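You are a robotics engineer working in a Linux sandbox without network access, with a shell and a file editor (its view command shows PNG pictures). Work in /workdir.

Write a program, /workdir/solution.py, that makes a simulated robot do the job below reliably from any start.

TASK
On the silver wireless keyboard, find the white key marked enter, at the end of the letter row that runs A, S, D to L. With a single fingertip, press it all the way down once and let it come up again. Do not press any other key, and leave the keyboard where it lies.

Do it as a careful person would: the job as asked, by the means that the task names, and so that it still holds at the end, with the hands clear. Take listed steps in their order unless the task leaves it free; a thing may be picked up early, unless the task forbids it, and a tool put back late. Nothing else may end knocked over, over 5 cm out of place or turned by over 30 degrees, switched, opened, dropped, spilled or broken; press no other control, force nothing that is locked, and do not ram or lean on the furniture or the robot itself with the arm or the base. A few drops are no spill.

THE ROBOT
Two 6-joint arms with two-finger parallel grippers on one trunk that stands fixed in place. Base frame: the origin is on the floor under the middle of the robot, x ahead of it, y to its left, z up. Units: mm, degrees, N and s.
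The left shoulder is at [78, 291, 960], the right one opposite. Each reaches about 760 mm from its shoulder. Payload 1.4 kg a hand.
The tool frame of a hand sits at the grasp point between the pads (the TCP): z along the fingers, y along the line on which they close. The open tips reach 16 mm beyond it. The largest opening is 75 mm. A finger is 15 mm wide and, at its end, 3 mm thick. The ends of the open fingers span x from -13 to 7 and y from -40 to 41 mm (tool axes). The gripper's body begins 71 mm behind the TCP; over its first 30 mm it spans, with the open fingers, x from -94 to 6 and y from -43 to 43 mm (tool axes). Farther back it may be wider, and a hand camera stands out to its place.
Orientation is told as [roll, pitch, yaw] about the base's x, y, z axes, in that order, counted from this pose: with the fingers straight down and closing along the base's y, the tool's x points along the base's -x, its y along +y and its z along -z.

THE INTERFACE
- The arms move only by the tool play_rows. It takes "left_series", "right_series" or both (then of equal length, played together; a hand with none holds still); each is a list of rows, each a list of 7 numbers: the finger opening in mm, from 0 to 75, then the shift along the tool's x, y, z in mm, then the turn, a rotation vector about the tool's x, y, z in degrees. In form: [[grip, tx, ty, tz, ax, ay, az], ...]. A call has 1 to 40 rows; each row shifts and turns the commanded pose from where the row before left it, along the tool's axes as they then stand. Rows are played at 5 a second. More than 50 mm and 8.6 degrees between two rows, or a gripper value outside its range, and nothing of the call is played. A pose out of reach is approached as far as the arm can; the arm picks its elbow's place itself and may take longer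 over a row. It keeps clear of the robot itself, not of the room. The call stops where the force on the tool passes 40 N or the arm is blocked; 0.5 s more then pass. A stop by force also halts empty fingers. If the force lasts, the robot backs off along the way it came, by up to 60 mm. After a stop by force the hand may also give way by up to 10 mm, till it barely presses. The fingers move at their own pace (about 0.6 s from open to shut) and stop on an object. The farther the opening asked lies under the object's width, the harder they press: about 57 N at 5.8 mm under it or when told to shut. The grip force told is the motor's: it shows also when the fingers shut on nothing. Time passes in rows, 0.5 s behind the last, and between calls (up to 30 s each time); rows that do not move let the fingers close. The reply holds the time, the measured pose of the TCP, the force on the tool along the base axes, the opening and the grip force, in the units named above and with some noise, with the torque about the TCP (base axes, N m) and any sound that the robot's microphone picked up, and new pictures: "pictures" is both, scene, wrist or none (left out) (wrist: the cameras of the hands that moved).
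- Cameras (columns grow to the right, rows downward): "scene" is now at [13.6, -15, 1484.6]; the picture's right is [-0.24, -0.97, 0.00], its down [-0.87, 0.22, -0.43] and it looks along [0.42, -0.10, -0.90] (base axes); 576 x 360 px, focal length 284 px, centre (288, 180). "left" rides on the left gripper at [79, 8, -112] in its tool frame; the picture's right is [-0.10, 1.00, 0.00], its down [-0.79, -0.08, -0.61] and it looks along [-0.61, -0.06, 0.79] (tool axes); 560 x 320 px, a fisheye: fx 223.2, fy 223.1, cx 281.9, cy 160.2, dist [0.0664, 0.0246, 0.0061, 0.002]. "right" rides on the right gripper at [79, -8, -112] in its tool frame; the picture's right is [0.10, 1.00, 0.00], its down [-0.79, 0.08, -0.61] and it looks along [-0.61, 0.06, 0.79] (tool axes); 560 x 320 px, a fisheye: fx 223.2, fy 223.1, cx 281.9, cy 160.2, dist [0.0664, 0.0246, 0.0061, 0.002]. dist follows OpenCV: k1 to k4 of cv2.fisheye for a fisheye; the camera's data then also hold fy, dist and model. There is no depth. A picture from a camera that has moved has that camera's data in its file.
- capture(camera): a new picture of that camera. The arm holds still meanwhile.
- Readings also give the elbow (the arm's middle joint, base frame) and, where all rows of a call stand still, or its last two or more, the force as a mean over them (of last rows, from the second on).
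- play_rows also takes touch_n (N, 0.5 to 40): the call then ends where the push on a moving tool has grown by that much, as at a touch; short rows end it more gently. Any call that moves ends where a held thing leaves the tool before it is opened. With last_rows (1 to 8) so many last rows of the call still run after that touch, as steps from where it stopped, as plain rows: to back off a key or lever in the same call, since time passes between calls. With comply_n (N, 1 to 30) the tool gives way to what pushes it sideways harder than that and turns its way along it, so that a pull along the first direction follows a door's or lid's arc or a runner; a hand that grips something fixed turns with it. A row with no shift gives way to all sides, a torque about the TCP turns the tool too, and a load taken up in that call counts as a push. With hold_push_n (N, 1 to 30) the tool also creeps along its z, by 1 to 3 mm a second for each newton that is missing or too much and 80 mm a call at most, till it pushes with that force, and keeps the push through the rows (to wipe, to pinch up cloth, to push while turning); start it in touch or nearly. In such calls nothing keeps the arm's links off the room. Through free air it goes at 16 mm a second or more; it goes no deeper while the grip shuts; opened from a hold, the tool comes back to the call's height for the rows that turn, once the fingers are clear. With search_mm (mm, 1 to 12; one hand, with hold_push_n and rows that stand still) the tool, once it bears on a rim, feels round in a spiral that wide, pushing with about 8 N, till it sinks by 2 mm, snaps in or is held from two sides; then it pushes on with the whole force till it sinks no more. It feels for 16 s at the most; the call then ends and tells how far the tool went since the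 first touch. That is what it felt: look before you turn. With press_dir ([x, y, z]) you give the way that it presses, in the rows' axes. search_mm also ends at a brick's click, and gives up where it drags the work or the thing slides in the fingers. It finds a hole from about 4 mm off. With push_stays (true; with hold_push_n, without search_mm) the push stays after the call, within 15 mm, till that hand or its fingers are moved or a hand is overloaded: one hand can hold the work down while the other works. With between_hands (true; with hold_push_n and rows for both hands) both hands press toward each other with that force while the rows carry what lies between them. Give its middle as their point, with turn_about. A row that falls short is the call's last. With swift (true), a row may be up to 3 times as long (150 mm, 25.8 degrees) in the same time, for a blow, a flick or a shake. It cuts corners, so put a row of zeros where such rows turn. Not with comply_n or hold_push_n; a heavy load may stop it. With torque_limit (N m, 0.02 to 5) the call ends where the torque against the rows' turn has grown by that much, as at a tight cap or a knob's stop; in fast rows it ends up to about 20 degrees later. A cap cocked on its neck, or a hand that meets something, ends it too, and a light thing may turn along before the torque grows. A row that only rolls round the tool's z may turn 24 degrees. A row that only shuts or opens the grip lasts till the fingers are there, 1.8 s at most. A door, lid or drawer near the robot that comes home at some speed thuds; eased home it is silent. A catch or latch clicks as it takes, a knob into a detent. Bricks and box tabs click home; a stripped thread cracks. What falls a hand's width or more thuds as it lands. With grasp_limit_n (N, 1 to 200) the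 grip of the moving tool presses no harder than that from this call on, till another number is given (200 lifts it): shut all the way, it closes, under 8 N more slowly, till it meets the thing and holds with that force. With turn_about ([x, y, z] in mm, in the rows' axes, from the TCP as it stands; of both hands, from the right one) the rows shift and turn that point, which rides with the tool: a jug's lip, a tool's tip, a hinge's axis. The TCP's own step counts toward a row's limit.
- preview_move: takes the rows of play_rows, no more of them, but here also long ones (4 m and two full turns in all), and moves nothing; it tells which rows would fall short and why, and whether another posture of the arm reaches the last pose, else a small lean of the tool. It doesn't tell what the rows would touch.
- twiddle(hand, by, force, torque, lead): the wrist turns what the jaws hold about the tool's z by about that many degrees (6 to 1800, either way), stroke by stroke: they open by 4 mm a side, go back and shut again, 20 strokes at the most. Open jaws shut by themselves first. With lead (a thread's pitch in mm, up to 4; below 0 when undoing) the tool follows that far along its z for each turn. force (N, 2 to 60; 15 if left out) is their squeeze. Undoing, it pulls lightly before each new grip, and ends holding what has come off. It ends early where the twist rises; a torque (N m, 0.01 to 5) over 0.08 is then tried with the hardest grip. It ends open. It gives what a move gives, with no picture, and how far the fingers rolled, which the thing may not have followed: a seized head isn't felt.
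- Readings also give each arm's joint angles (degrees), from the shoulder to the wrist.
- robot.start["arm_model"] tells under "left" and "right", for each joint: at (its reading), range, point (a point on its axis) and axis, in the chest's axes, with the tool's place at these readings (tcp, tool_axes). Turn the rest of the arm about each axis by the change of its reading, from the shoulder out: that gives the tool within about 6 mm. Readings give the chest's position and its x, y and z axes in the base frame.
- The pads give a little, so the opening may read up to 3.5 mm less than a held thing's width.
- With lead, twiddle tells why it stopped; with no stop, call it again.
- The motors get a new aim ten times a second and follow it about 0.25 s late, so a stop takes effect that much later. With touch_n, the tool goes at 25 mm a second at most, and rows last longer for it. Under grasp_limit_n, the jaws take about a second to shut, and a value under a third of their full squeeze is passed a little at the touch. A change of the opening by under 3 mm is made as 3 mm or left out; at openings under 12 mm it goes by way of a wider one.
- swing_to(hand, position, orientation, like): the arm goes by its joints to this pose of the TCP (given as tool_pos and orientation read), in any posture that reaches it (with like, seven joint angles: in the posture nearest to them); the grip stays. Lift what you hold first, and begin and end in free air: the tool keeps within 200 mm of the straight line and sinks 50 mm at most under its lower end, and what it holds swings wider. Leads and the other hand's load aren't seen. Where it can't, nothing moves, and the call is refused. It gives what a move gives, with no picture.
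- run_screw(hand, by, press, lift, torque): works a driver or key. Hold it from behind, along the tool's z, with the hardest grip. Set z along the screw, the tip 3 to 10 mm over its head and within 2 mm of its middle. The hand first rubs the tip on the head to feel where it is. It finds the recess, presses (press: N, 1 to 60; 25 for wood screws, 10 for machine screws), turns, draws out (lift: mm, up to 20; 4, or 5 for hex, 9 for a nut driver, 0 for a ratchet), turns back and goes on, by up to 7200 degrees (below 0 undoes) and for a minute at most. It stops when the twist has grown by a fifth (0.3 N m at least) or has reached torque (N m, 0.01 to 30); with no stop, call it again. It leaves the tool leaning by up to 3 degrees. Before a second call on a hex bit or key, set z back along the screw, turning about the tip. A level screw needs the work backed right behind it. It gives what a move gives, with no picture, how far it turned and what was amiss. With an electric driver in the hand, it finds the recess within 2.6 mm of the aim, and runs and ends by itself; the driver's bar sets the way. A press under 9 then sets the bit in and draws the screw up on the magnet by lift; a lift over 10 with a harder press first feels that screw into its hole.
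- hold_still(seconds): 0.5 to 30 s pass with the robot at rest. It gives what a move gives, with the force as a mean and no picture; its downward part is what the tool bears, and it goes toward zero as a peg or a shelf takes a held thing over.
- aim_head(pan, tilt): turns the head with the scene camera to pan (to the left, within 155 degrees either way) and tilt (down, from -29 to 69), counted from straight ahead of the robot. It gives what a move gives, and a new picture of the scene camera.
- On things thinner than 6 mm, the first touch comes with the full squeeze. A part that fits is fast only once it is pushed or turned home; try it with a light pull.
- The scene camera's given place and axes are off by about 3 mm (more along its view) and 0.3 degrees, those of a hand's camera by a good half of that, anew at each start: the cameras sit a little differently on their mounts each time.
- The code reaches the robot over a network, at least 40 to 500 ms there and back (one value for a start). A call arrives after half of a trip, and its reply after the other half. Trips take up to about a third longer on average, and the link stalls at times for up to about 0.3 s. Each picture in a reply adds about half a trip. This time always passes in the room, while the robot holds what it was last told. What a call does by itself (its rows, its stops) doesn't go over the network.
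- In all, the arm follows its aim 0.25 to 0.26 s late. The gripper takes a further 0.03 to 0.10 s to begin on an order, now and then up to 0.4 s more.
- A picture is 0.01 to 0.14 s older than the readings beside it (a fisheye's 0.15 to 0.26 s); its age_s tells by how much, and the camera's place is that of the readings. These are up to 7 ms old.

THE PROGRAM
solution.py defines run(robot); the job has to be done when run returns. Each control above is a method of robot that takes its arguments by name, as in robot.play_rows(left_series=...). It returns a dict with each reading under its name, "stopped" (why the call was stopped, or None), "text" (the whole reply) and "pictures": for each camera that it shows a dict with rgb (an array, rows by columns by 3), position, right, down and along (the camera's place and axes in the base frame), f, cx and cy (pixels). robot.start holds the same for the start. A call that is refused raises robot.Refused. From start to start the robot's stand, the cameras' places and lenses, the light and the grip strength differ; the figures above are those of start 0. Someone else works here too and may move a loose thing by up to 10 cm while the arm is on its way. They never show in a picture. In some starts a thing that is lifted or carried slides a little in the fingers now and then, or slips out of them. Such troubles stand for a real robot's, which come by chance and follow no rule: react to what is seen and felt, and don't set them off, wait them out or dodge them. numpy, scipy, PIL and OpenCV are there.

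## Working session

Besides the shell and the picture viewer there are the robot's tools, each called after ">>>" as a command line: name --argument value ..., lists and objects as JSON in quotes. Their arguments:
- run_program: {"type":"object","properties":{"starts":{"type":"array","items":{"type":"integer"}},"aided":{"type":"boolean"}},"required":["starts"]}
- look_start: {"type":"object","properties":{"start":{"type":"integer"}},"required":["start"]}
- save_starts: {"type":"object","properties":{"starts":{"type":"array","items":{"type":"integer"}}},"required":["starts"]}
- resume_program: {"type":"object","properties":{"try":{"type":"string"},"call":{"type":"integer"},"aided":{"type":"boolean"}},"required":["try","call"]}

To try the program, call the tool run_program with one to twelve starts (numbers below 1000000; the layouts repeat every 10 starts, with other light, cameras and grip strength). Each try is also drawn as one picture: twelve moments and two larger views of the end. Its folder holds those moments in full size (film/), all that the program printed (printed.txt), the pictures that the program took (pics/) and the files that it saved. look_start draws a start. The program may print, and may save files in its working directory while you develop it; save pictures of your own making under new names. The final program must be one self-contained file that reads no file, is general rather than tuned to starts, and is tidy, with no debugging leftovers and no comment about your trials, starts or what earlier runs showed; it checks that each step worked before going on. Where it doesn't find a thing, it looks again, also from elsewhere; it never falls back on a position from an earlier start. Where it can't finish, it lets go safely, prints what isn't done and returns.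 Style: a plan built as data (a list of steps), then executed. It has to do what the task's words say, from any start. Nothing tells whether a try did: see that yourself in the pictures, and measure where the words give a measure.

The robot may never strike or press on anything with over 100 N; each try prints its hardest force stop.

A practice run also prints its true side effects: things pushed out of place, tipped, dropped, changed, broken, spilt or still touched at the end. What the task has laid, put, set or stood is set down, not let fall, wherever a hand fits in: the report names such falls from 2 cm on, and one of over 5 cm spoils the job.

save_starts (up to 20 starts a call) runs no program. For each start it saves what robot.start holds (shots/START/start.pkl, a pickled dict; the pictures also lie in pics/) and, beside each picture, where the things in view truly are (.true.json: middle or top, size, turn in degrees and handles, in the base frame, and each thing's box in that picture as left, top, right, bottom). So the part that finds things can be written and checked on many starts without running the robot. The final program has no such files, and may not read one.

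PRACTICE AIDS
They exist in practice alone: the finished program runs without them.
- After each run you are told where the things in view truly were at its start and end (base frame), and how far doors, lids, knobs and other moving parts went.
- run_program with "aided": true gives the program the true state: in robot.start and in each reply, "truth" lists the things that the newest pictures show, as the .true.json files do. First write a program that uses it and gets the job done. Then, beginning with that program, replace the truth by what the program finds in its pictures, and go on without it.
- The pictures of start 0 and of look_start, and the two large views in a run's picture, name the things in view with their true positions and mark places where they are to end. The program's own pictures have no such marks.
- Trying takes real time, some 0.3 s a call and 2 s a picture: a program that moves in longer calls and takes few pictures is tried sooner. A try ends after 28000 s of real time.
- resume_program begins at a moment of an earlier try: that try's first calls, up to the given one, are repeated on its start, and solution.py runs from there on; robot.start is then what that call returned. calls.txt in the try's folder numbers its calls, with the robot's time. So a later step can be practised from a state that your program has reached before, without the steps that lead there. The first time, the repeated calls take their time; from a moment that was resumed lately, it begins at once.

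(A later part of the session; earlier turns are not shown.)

View /workdir/m_wrist.png

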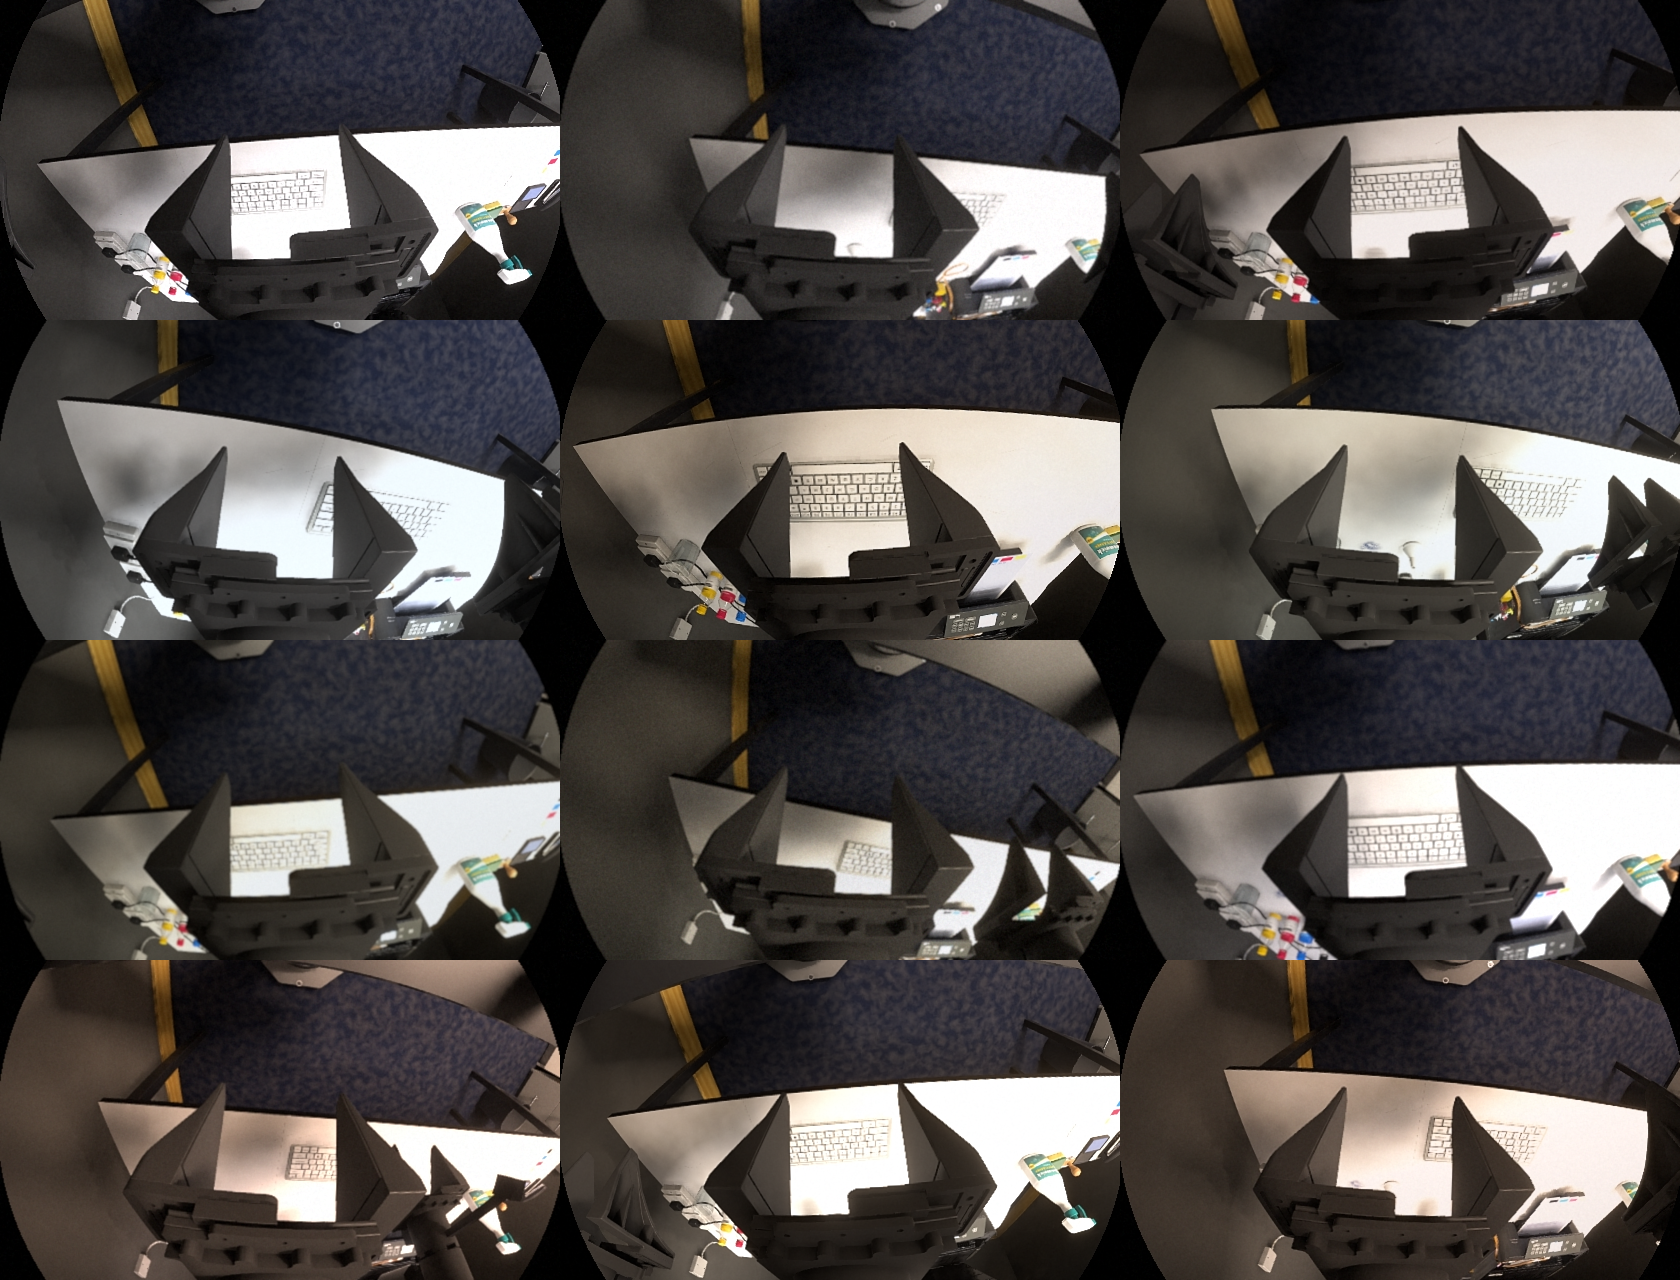

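View /workdir/m_zoom.png

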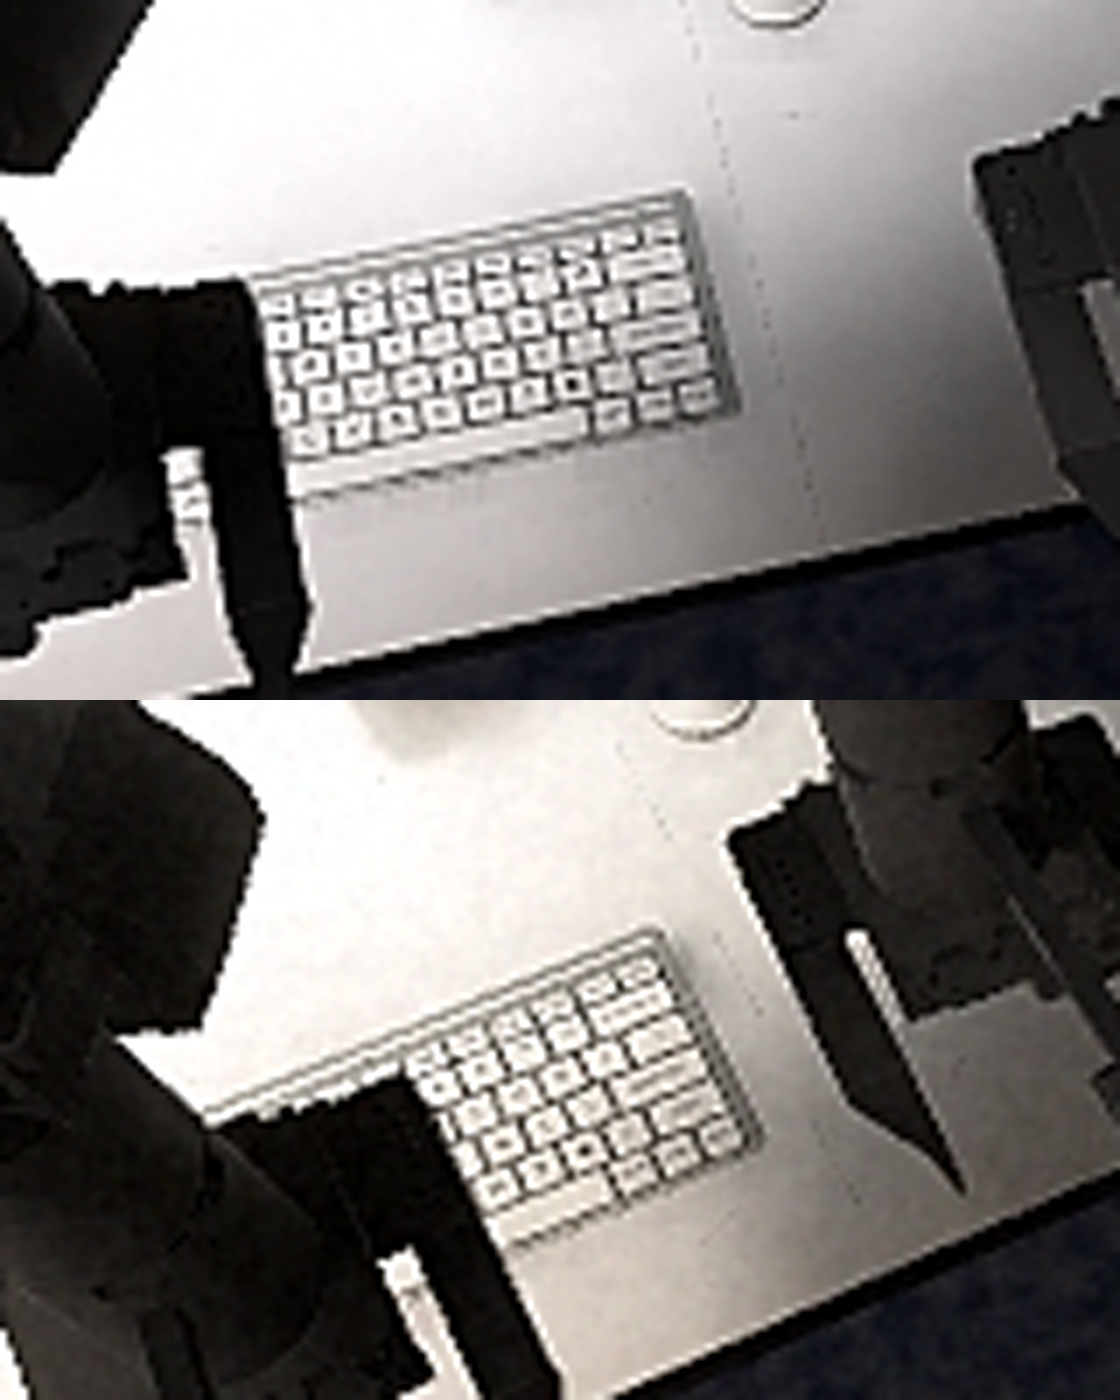

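```bash
mkdir -p /workdir/dev; cd /workdir; cat > dev/kin.py <<'EOF'
import numpy as np, pickle
from scipy.spatial.transform import Rotation as Rot
from scipy.optimize import least_squares
R0=np.diag([-1.,1,-1])
def rpy2R(o): return Rot.from_euler('xyz',o,degrees=True).as_matrix()@R0
def R2rpy(R): return Rot.from_matrix(R@R0).as_euler('xyz',degrees=True)
def fk(m,q,chest=(0,0,960)):
    R=np.eye(3); t=np.zeros(3)
    for a,p,ax,qi in zip(m['at'],m['point'],m['axis'],q):
        ax=np.array(ax)
        if not ax.any(): continue
        r=Rot.from_rotvec(ax/np.linalg.norm(ax)*np.radians(qi-a)).as_matrix()
        t=t+R@(np.array(p)-r@np.array(p)); R=R@r
    return R@np.array(m['tcp'])+t+chest, R@np.array(m['tool_axes']).T
def ik(m,p,R):
    lo=np.array(m['range'])[:,0]-1e-3; hi=np.array(m['range'])[:,1]+1e-3
    def f(q):
        P,Q=fk(m,q); return np.r_[P-p,200*Rot.from_matrix(Q@R.T).as_rotvec()]
    r=least_squares(f,np.clip(m['at'],lo+1e-4,hi-1e-4),bounds=(lo,hi))
    return r.x,np.linalg.norm(r.fun)
if __name__=='__main__':
    s=pickle.load(open('shots/0/start.pkl','rb'))
    m=s['arm_model']['right']
    np.set_printoptions(precision=0,suppress=True,linewidth=200)
    for key in [(527,-65,751),(577,-15,751),(627,-15,751),(680,30,751)]:
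        for yaw in (90,-90,0):
            for tilt in (20,30,40,50):
                R=Rot.from_euler('y',-tilt,degrees=True).as_matrix()@rpy2R([0,0,yaw])
                sgn=-np.sign(R[2,1]) if yaw else 1
                tcp=np.array(key)-R@np.array([0,sgn*39,16])
                q,e=ik(m,tcp,R)
                print(key,yaw,tilt,q,round(e,1),'cam',tcp+R@[79,-8,-112])
EOF
python3 dev/kin.py
```

```text
(527, -65, 751) 90 20 [ 32.  64.   0.  55.  43. 101. -59.] 0.2 cam [ 527. -144.  887.]
(527, -65, 751) 90 30 [ 34.  56.   0.  75.  24. 106. -59.] 0.0 cam [ 504. -144.  885.]
(527, -65, 751) 90 40 [ 36.  51.   0.  89.   6. 112. -61.] 0.0 cam [ 481. -144.  879.]
(527, -65, 751) 90 50 [ 38.  50.   0.  99. -12. 118. -63.] 0.0 cam [ 459. -144.  869.]
(527, -65, 751) -90 20 [ 23.  53.   0.  77.  31.  98. 112.] 0.0 cam [512.  14. 882.]
(527, -65, 751) -90 30 [ 25.  47.   0.  93.  13. 102. 112.] 0.0 cam [490.  14. 877.]
(527, -65, 751) -90 40 [ 27.  43.   0. 105.  -5. 107. 111.] 0.0 cam [468.  14. 869.]
(527, -65, 751) -90 50 [ 28.  43.   0. 115. -24. 111. 109.] 0.0 cam [449.  14. 857.]
(527, -65, 751) 0 20 [24. 54.  0. 74. 33. 98. 22.] 0.0 cam [ 409. -112.  844.]
(527, -65, 751) 0 30 [ 25.  48.   0.  90.  15. 102.  22.] 0.0 cam [ 395. -112.  822.]
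(527, -65, 751) 0 40 [ 27.  44.   0. 103.  -4. 107.  21.] 0.0 cam [ 384. -112.  798.]
(527, -65, 751) 0 50 [ 29.  43.   0. 114. -23. 112.  19.] 0.0 cam [ 378. -112.  773.]
(577, -15, 751) 90 20 [ 34.  82.   0.  21.  55. 101. -60.] 23.4 cam [577. -94. 887.]
(577, -15, 751) 90 30 [ 36.  76.   0.  35.  43. 107. -59.] 5.0 cam [554. -94. 885.]
(577, -15, 751) 90 40 [ 37.  67.   0.  57.  23. 113. -60.] 0.1 cam [531. -94. 879.]
(577, -15, 751) 90 50 [ 39.  62.   0.  73.   2. 119. -62.] 0.0 cam [509. -94. 869.]
(577, -15, 751) -90 20 [ 26.  72.   0.  41.  49.  99. 115.] 2.6 cam [562.  64. 882.]
(577, -15, 751) -90 30 [ 28.  61.   0.  65.  27. 103. 114.] 0.0 cam [540.  64. 877.]
(577, -15, 751) -90 40 [ 29.  55.   0.  81.   7. 108. 113.] 0.0 cam [518.  64. 869.]
(577, -15, 751) -90 50 [ 31.  53.   0.  94. -12. 113. 111.] 0.0 cam [499.  64. 857.]
(577, -15, 751) 0 20 [26. 74.  0. 36. 51. 99. 25.] 4.0 cam [459. -62. 844.]
(577, -15, 751) 0 30 [ 28.  62.   0.  61.  29. 104.  25.] 0.0 cam [445. -62. 822.]
(577, -15, 751) 0 40 [ 30.  56.   0.  79.   9. 108.  23.] 0.0 cam [434. -62. 798.]
(577, -15, 751) 0 50 [ 31.  53.   0.  92. -10. 113.  21.] 0.0 cam [428. -62. 773.]
(627, -15, 751) 90 20 [ 31.  85.   0.  17.  50.  99. -64.] 49.7 cam [627. -94. 887.]
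(627, -15, 751) 90 30 [ 33.  84.   0.  20.  44. 105. -63.] 26.1 cam [604. -94. 885.]
(627, -15, 751) 90 40 [ 34.  80.   0.  32.  32. 111. -63.] 6.8 cam [581. -94. 879.]
(627, -15, 751) 90 50 [ 36.  72.   0.  52.  12. 117. -65.] 0.3 cam [559. -94. 869.]
(627, -15, 751) -90 20 [ 24.  82.   0.  22.  52.  98. 113.] 23.8 cam [612.  64. 882.]
(627, -15, 751) -90 30 [ 25.  75.   0.  38.  39. 102. 112.] 3.9 cam [590.  64. 877.]
(627, -15, 751) -90 40 [ 27.  65.   0.  61.  17. 107. 111.] 0.0 cam [568.  64. 869.]
(627, -15, 751) -90 50 [ 28.  61.   0.  77.  -4. 111. 109.] 0.0 cam [549.  64. 857.]
(627, -15, 751) 0 20 [24. 82.  0. 21. 53. 98. 23.] 27.0 cam [509. -62. 844.]
(627, -15, 751) 0 30 [ 26.  76.   0.  34.  41. 102.  22.] 5.5 cam [495. -62. 822.]
(627, -15, 751) 0 40 [ 27.  66.   0.  58.  19. 107.  21.] 0.1 cam [484. -62. 798.]
(627, -15, 751) 0 50 [ 28.  61.   0.  75.  -2. 111.  19.] 0.0 cam [478. -62. 773.]
(680, 30, 751) 90 20 [ 32.  87.   0.  16.  40.  98. -66.] 95.6 cam [680. -49. 887.]
(680, 30, 751) 90 30 [ 33.  88.   0.  16.  35. 103. -66.] 72.5 cam [657. -49. 885.]
(680, 30, 751) 90 40 [ 34.  89.   0.  17.  29. 108. -67.] 50.3 cam [634. -49. 879.]
(680, 30, 751) 90 50 [ 36.  90.   0.  19.  22. 114. -68.] 30.0 cam [612. -49. 869.]
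(680, 30, 751) -90 20 [ 26.  86.   0.  18.  43.  99. 114.] 69.0 cam [665. 109. 882.]
(680, 30, 751) -90 30 [ 27.  86.   0.  19.  39. 103. 113.] 43.7 cam [643. 109. 877.]
(680, 30, 751) -90 40 [ 28.  85.   0.  23.  32. 107. 112.] 19.2 cam [621. 109. 869.]
(680, 30, 751) -90 50 [ 29.  79.   0.  38.  16. 112. 110.] 2.5 cam [602. 109. 857.]
(680, 30, 751) 0 20 [26. 85.  0. 17. 44. 98. 23.] 70.0 cam [562. -17. 844.]
(680, 30, 751) 0 30 [ 27.  85.   0.  19.  39. 103.  23.] 45.1 cam [548. -17. 822.]
(680, 30, 751) 0 40 [ 28.  85.   0.  22.  32. 107.  21.] 21.5 cam [537. -17. 798.]
(680, 30, 751) 0 50 [ 30.  80.   0.  36.  17. 112.  20.] 4.2 cam [531. -17. 773.]
```

>>> look_start --start 3

```text
t: 0.0
left_tool_pos: [303.9, 140.6, 980.9]
left_orientation: [0.0, -0.4, -0.1]
left_wrist_force: [0.2, 0.1, 0.4]
left_wrist_torque: [0.0, -0.01, -0.02]
left_opening: 75.0
left_finger_force: 0.0
left_joint angles: [29.1, 12.1, 0.0, 90.9, 76.6, 90.2, 29.0]
left_elbow: [126.0, 263.1, 1218.0]
right_tool_pos: [255.3, -97.5, 1010.8]
right_orientation: [0.7, -0.2, -0.1]
right_wrist_force: [-0.6, -0.4, 0.8]
right_wrist_torque: [-0.03, 0.01, 0.01]
right_opening: 75.0
right_finger_force: 0.1
right_joint angles: [40.0, 8.8, 0.0, 88.0, 82.6, 89.6, 40.1]
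right_elbow: [106.0, -261.0, 1221.2]
chest position: [0.1, 0.0, 960.0]
chest axes: [[1.0, 0.0, 0.0], [0.0, 1.0, 0.0], [0.0, 0.0, 1.0]]
head pan, tilt: [-10.7, 54.7]
pictures: runs/002_start3/pics/000_scene.png, runs/002_start3/pics/000_right.png, runs/002_start3/pics/000_left.png
```

View /workdir/runs/002_start3/pics/000_scene.png

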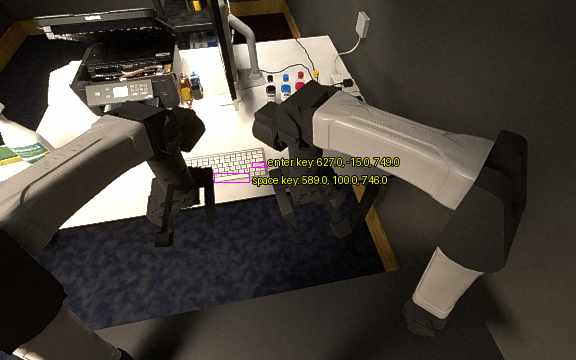

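```bash
cd /workdir; cat > solution.py <<'EOF'
import numpy as np, pickle
from scipy.spatial.transform import Rotation as Rot
R0=np.diag([-1.,1,-1])
def rpy2R(o): return Rot.from_euler('xyz',o,degrees=True).as_matrix()@R0
def R2rpy(R): return Rot.from_matrix(R@R0).as_euler('xyz',degrees=True)
np.set_printoptions(precision=1,suppress=True,linewidth=200)
LOG=[]
class Arm:
    def __init__(s,robot,h):
        s.r=robot;s.h=h;s.p=np.array(robot.start[h+'_tool_pos']);s.R=rpy2R(robot.start[h+'_orientation'])
    def go(s,p,R,grip=75,step=30,tag='',**kw):
        p=np.array(p,float)
        rv=Rot.from_matrix(s.R.T@R).as_rotvec(degrees=True)
        n=int(max(1,np.ceil(np.linalg.norm(p-s.p)/step),np.ceil(np.linalg.norm(rv)/7)))
        rows=[];Q=s.R
        for i in range(n):
            rows.append([grip,*(Q.T@(p-s.p)/n),*(rv/n)]);Q=Q@Rot.from_rotvec(rv/n,degrees=True).as_matrix()
        rows+=[[grip,0,0,0,0,0,0]]*2
        r=s.r.play_rows(**{s.h+'_series':[[float(v) for v in x] for x in rows]},**kw)
        s.p,s.R=p,R
        print(tag,s.h,'cmd',p,R2rpy(R),'err',np.array(r[s.h+'_tool_pos'])-p,Rot.from_matrix(rpy2R(r[s.h+'_orientation'])@R.T).as_rotvec(degrees=True),'F',r[s.h+'_wrist_force'],r[s.h+'_joint angles'],r['stopped'],r['t'])
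        LOG.append((tag,r))
        return r
def run(robot):
    key=np.array([t for t in robot.start['truth'] if t['name']=='enter key'][0]['handles'][0])
    L,Rr=Arm(robot,'left'),Arm(robot,'right')
    L.go([300,330,1000],rpy2R([0,0,0]))
    Rr.go([300,-300,1000],rpy2R([0,0,0]))
    r=robot.aim_head(pan=5,tilt=54); LOG.append(('scene',r)); print(r['text'])
    # survey with the left hand
    L.go([450,100,880],rpy2R([0,-10,0]),tag='survey',pictures='wrist')
    L.go([470,100,840],rpy2R([0,-20,0]),tag='survey2',pictures='wrist')
    L.go([400,300,950],rpy2R([0,-10,0]))
    R=Rot.from_euler('y',-40,degrees=True).as_matrix()@rpy2R([0,0,-85])
    sgn=-np.sign(R[2,1])
    tcp=key-R@np.array([0,sgn*39,16])
    Rr.go([400,-150,950],rpy2R([0,0,-40]))
    for h in (130,80,50,30):
        Rr.go(tcp+[0,0,h],R,tag=f'hover{h}',pictures='both')
    r=L.go([430,170,860],Rot.from_euler('z',-45,degrees=True).as_matrix()@rpy2R([0,-25,0]),tag='side',pictures='wrist')
    print(r['text'])
    Rr.go(tcp+[0,0,30],R,grip=40,tag=f'g40',pictures='both')
    Rr.go(tcp+[0,0,30],R,grip=0,tag=f'g0',pictures='both')
    LOG.append(('side0',robot.capture(camera='left')))
    Rr.go(tcp+[0,0,100],R)
    pickle.dump(LOG,open('log.pkl','wb'))
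EOF
```

```text
(no output)
```

>>> run_program --starts '[0]' --aided true

```text
start 0: the program ran to its end; ended at 32 s after 16 calls; force stops 0; side effects: none; picture: runs/003_start0/film.png
truly, at the start (base frame, mm): enter key middle [577.0, -15.0, 749.0], slid to -0.0 (shut 0.0, open 2.0); alt key middle [539.0, 193.0, 746.0], slid to -0.0 (shut 0.0, open 2.0); space key middle [539.0, 100.0, 746.0], slid to -0.0 (shut 0.0, open 2.0); control key middle [539.0, 222.0, 746.0], slid to -0.0 (shut 0.0, open 2.0); letter c key middle [558.0, 144.0, 748.0], slid to -0.0 (shut 0.0, open 2.0); letter x key middle [558.0, 163.0, 748.0], slid to -0.0 (shut 0.0, open 2.0); letter v key middle [558.0, 124.0, 748.0], slid to -0.0 (shut 0.0, open 2.0); letter z key middle [558.0, 183.0, 748.0], slid to -0.0 (shut 0.0, open 2.0); letter b key middle [558.0, 105.0, 748.0], slid to -0.0 (shut 0.0, open 2.0); shift key middle [558.0, 214.0, 748.0], slid to -0.0 (shut 0.0, open 2.0); letter n key middle [558.0, 85.0, 748.0], slid to -0.0 (shut 0.0, open 2.0); letter m key middle [558.0, 66.0, 748.0], slid to -0.0 (shut 0.0, open 2.0); letter d key middle [577.0, 154.0, 749.0], slid to -0.0 (shut 0.0, open 2.0); letter f key middle [577.0, 134.0, 749.0], slid to -0.0 (shut 0.0, open 2.0); letter s key middle [577.0, 173.0, 749.0], slid to -0.0 (shut 0.0, open 2.0); letter g key middle [577.0, 115.0, 749.0], slid to -0.0 (shut 0.0, open 2.0)
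truly, at the end (base frame, mm): enter key middle [577.0, -15.0, 749.0], slid to -0.0 (shut 0.0, open 2.0); backspace key middle [614.0, -17.0, 752.0], slid to -0.0 (shut 0.0, open 2.0); close bracket key middle [595.0, -22.0, 750.0], slid to -0.0 (shut 0.0, open 2.0); delete key middle [629.0, -27.0, 753.0], slid to -0.0 (shut 0.0, open 2.0); print key middle [629.0, -7.0, 753.0], slid to -0.0 (shut 0.0, open 2.0); open bracket key middle [595.0, 2.0, 750.0], slid to -0.0 (shut 0.0, open 2.0); equals key middle [614.0, 12.0, 752.0], slid to -0.0 (shut 0.0, open 2.0); function eleven key middle [629.0, 12.0, 753.0], slid to -0.0 (shut 0.0, open 2.0); letter p key middle [595.0, 22.0, 750.0], slid to -0.0 (shut 0.0, open 2.0); semicolon key middle [577.0, 17.0, 749.0], slid to -0.0 (shut 0.0, open 2.0); up arrow key middle [558.0, -20.0, 748.0], slid to -0.0 (shut 0.0, open 2.0); dash key middle [614.0, 32.0, 752.0], slid to -0.0 (shut 0.0, open 2.0); function ten key middle [629.0, 32.0, 753.0], slid to -0.0 (shut 0.0, open 2.0); slash key middle [558.0, 7.0, 748.0], slid to -0.0 (shut 0.0, open 2.0); letter o key middle [595.0, 41.0, 750.0], slid to -0.0 (shut 0.0, open 2.0); letter l key middle [577.0, 37.0, 749.0], slid to -0.0 (shut 0.0, open 2.0)
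truly, parts that move: enter key slides from 0 (shut) to 2 (open) mm: -0 at the start, -0 to -0 on the way, -0 at the end; alt key slides from 0 (shut) to 2 (open) mm: -0 at the start, -0 to -0 on the way, -0 at the end; space key slides from 0 (shut) to 2 (open) mm: -0 at the start, -0 to -0 on the way, -0 at the end; control key slides from 0 (shut) to 2 (open) mm: -0 at the start, -0 to -0 on the way, -0 at the end; letter c key slides from 0 (shut) to 2 (open) mm: -0 at the start, -0 to -0 on the way, -0 at the end; letter x key slides from 0 (shut) to 2 (open) mm: -0 at the start, -0 to -0 on the way, -0 at the end; letter v key slides from 0 (shut) to 2 (open) mm: -0 at the start, -0 to -0 on the way, -0 at the end; letter z key slides from 0 (shut) to 2 (open) mm: -0 at the start, -0 to -0 on the way, -0 at the end
8.7, 25.6] None 10.7
 left cmd [400. 300. 950.] [  0. -10.   0.] err [-1.6  0.  -5.2] [0.3 0.8 0.2] F [1.8, 0.4, 0.6] [0.1, 15.9, 0.0, 93.5, 61.3, 90.3, 0.2] None 13.4
 right cmd [ 400. -150.  950.] [  0.   0. -40.] err [0.7 0.1 2.1] [ 0.2 -0.3  0. ] F [1.1, -0.3, -0.6] [18.0, 27.0, 0.0, 77.4, 75.2, 89.9, 57.9] None 15.9
hover130 right cmd [596.5 -11.6 918.2] [ 39.9  -3.2 -86.2] err [-3.3 -1.1  2.7] [-0.   0.4  0.4] F [-5.2, -3.9, -0.8] [29.4, 43.5, 0.0, 69.4, 31.2, 108.0, 108.1] None 18.8
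hover80 right cmd [596.5 -11.6 868.2] [ 39.9  -3.2 -86.2] err [ 2.5  2.2 10.4] [ 0.4 -0.4  0.4] F [0.8, -0.5, 1.9] [29.4, 47.0, 0.0, 73.7, 22.5, 108.0, 108.1] None 20.4
hover50 right cmd [596.5 -11.6 838.2] [ 39.9  -3.2 -86.2] err [3.1 2.  7.3] [ 0.3 -0.2  0.4] F [-1.7, -1.2, 1.5] [29.4, 50.0, 0.0, 76.1, 17.4, 108.0, 108.1] None 21.9
hover30 right cmd [596.5 -11.6 818.2] [ 39.9  -3.2 -86.2] err [3.1 2.6 7.1] [ 0.3 -0.3  0.4] F [-0.3, -1.0, 1.2] [29.4, 52.0, 0.0, 77.3, 14.1, 108.1, 108.1] None 23.4
side left cmd [430. 170. 860.] [ -0. -25. -45.] err [2.7 1.4 3.5] [-0.  -0.5  0.7] F [-0.3, 0.8, 2.0] [17.1, 19.6, 0.0, 109.5, 28.0, 79.0, -25.1] None 26.1
t: 26.1
left_tool_pos: [432.7, 171.4, 863.5]
left_orientation: [0.4, -25.4, -44.5]
left_wrist_force: [-0.3, 0.8, 2.0]
left_mean force: [0.42, 0.38, 2.1]
left_wrist_torque: [0.09, 0.04, 0.05]
left_opening: 74.9
left_finger_force: 0.0
left_joint angles: [17.1, 19.6, 0.0, 109.5, 28.0, 79.0, -25.1]
left_elbow: [164.1, 267.9, 1208.9]
right_tool_pos: [599.5, -9.1, 825.1]
right_orientation: [40.2, -2.9, -85.8]
right_wrist_force: [-0.3, -0.3, 1.0]
right_mean force: [-0.73, -0.51, 1.54]
right_wrist_torque: [-0.02, 0.06, 0.02]
right_opening: 74.9
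right_finger_force: 0.1
right_joint angles: [29.5, 52.0, 0.0, 77.3, 14.1, 108.1, 108.1]
right_elbow: [259.0, -187.9, 1122.1]
left joints allow a turn about the tool's z of: [90.0, -150.0]
chest position: [0.1, -0.0, 959.9]
chest axes: [[1.0, 0.0, 0.0], [0.0, 1.0, 0.0], [0.0, 0.0, 1.0]]
head pan, tilt: [4.9, 54.0]
g40 right cmd [596.5 -11.6 818.2] [ 39.9  -3.2 -86.2] err [3.  2.5 6.8] [ 0.4 -0.3  0.3] F [-0.3, -0.6, 1.1] [29.5, 52.0, 0.0, 77.3, 14.1, 108.1, 108.4] None 27.7
g0 right cmd [596.5 -11.6 818.2] [ 39.9  -3.2 -86.2] err [2.9 2.5 6.6] [ 0.4 -0.2  0.3] F [-0.4, 0.1, 2.1] [29.5, 52.0, 0.0, 77.3, 14.1, 108.1, 108.4] None 29.5
 right cmd [596.5 -11.6 888.2] [ 39.9  -3.2 -86.2] err [-0.6 -1.  -9.8] [-0.   0.7  0.1] F [-0.4, -0.6, -2.8] [29.3, 46.7, 0.0, 73.5, 24.2, 108.0, 108.3] None 31.6
```

```bash
cd /workdir; ls -R runs/003_start0; head -8 runs/003_start0/printed.txt; cat runs/003_start0/calls.txt | cut -c1-200
```

```text
runs/003_start0:
calls.txt
film
film.png
log.pkl
pics
printed.txt
solution.py

runs/003_start0/film:
00_0s.png
01_6s.png
02_13s.png
03_13s.png
04_19s.png
05_20s.png
06_22s.png
07_23s.png
08_28s.png
09_28s.png
10_30s.png
11_32s.png

runs/003_start0/pics:
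000_left.json
000_left.png
000_right.json
000_right.png
000_scene.json
000_scene.png
003_scene.json
003_scene.png
004_left.json
004_left.png
005_left.json
005_left.png
009_right.json
009_right.png
009_scene.json
009_scene.png
010_right.json
010_right.png
010_scene.json
010_scene.png
011_right.json
011_right.png
011_scene.json
011_scene.png
012_right.json
012_right.png
012_scene.json
012_scene.png
013_left.json
013_left.png
014_right.json
014_right.png
014_scene.json
014_scene.png
015_right.json
015_right.png
015_scene.json
015_scene.png
016_left.json
016_left.png
 left cmd [ 300.  330. 1000.] [0. 0. 0.] err [ 0.1  1.1 -1.5] [0.6 0.2 0.1] F [-1.9, -0.6, -2.6] [-6.0, 3.2, 0.0, 97.1, 79.8, 90.6, -5.9] None 2.4
 right cmd [ 300. -300. 1000.] [0. 0. 0.] err [-0.3  1.3 -2.9] [-0.1  0.5 -0.3] F [-1.1, 0.2, -1.6] [0.3, 3.0, 0.0, 97.7, 79.8, 90.1, 0.5] None 4.5
t: 5.9
left_tool_pos: [300.2, 331.1, 998.6]
left_orientation: [0.6, 0.2, 0.1]
left_wrist_force: [-1.7, -0.2, -1.2]
left_wrist_torque: [0.08, -0.05, 0.01]
left_opening: 74.9
1 2.4 s play_rows
2 4.5 s play_rows
3 5.9 s aim_head
4 9.1 s play_rows
5 10.7 s play_rows
6 13.4 s play_rows
7 15.9 s play_rows
8 18.8 s play_rows
9 20.4 s play_rows
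10 21.9 s play_rows
11 23.4 s play_rows
12 26.1 s play_rows
13 27.7 s play_rows
14 29.5 s play_rows
15 29.9 s capture
16 31.6 s play_rows
```

View /workdir/runs/003_start0/film.png

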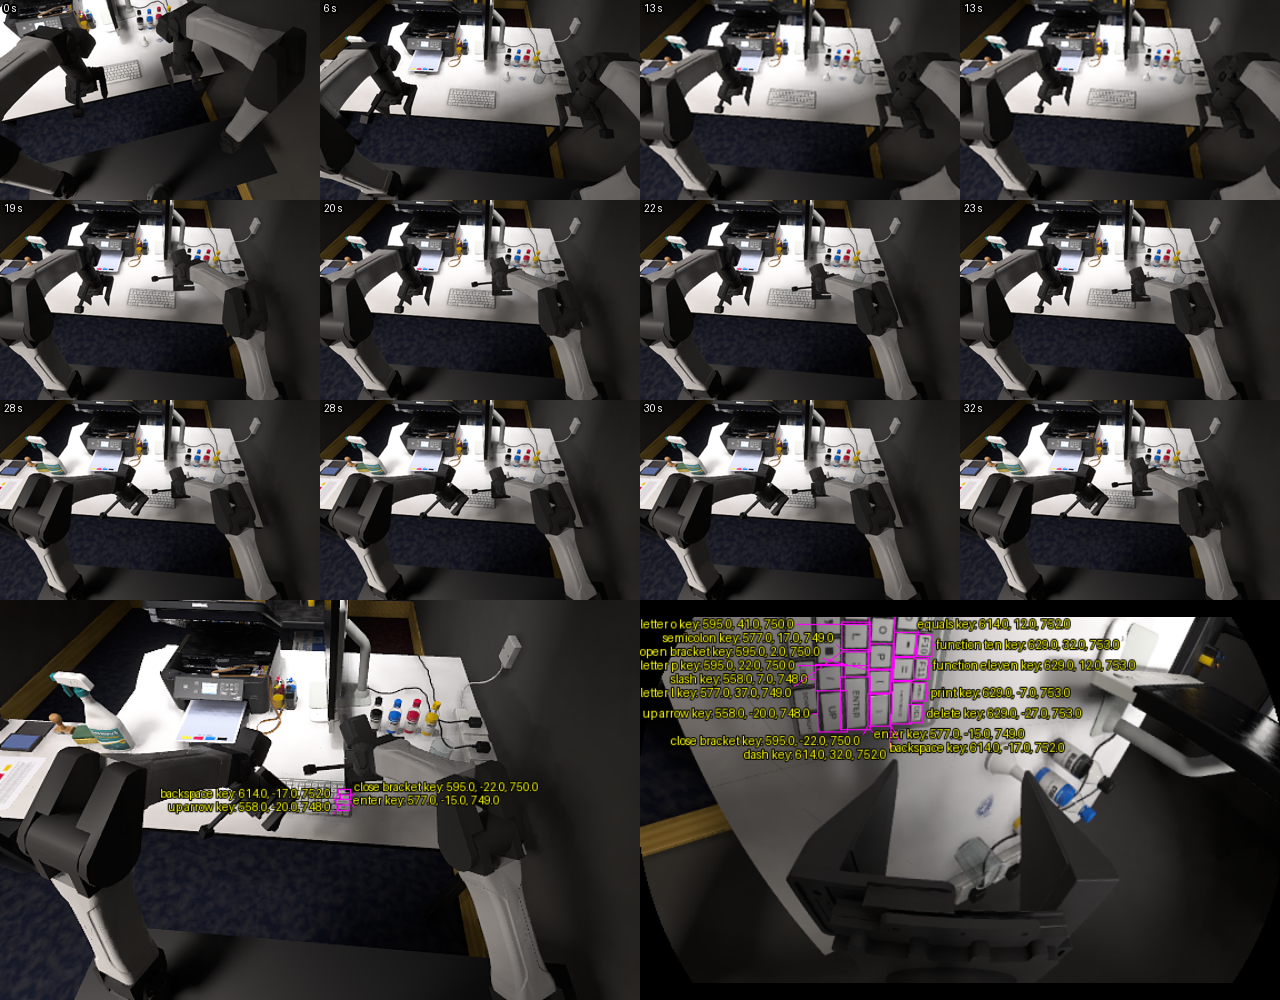

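```bash
cd /workdir; cat > dev/mont.py <<'EOF'
import sys, cv2, numpy as np
out,cols,sc=sys.argv[1],int(sys.argv[2]),float(sys.argv[3])
ims=[]
for f in sys.argv[4:]:
    im=cv2.imread(f); im=cv2.resize(im,None,fx=sc,fy=sc,interpolation=cv2.INTER_CUBIC if sc>=1 else cv2.INTER_AREA)
    cv2.putText(im,'/'.join(f.split('/')[-3::2]),(4,14),0,0.45,(0,255,255),1); ims.append(im)
H=max(i.shape[0] for i in ims);W=max(i.shape[1] for i in ims)
rows=-(-len(ims)//cols); M=np.zeros((rows*H,cols*W,3),np.uint8)
for k,i in enumerate(ims): M[k//cols*H:k//cols*H+i.shape[0],k%cols*W:k%cols*W+i.shape[1]]=i
cv2.imwrite(out,M)
EOF
P=runs/003_start0/pics; python3 dev/mont.py m1.png 2 1.6 $P/003_scene.png $P/004_left.png $P/005_left.png $P/009_right.png $P/010_right.png $P/012_right.png;  python3 dev/mont.py m2.png 2 1.6 $P/013_left.png $P/014_right.png $P/015_right.png $P/016_left.png
```

```text
(no output)
```

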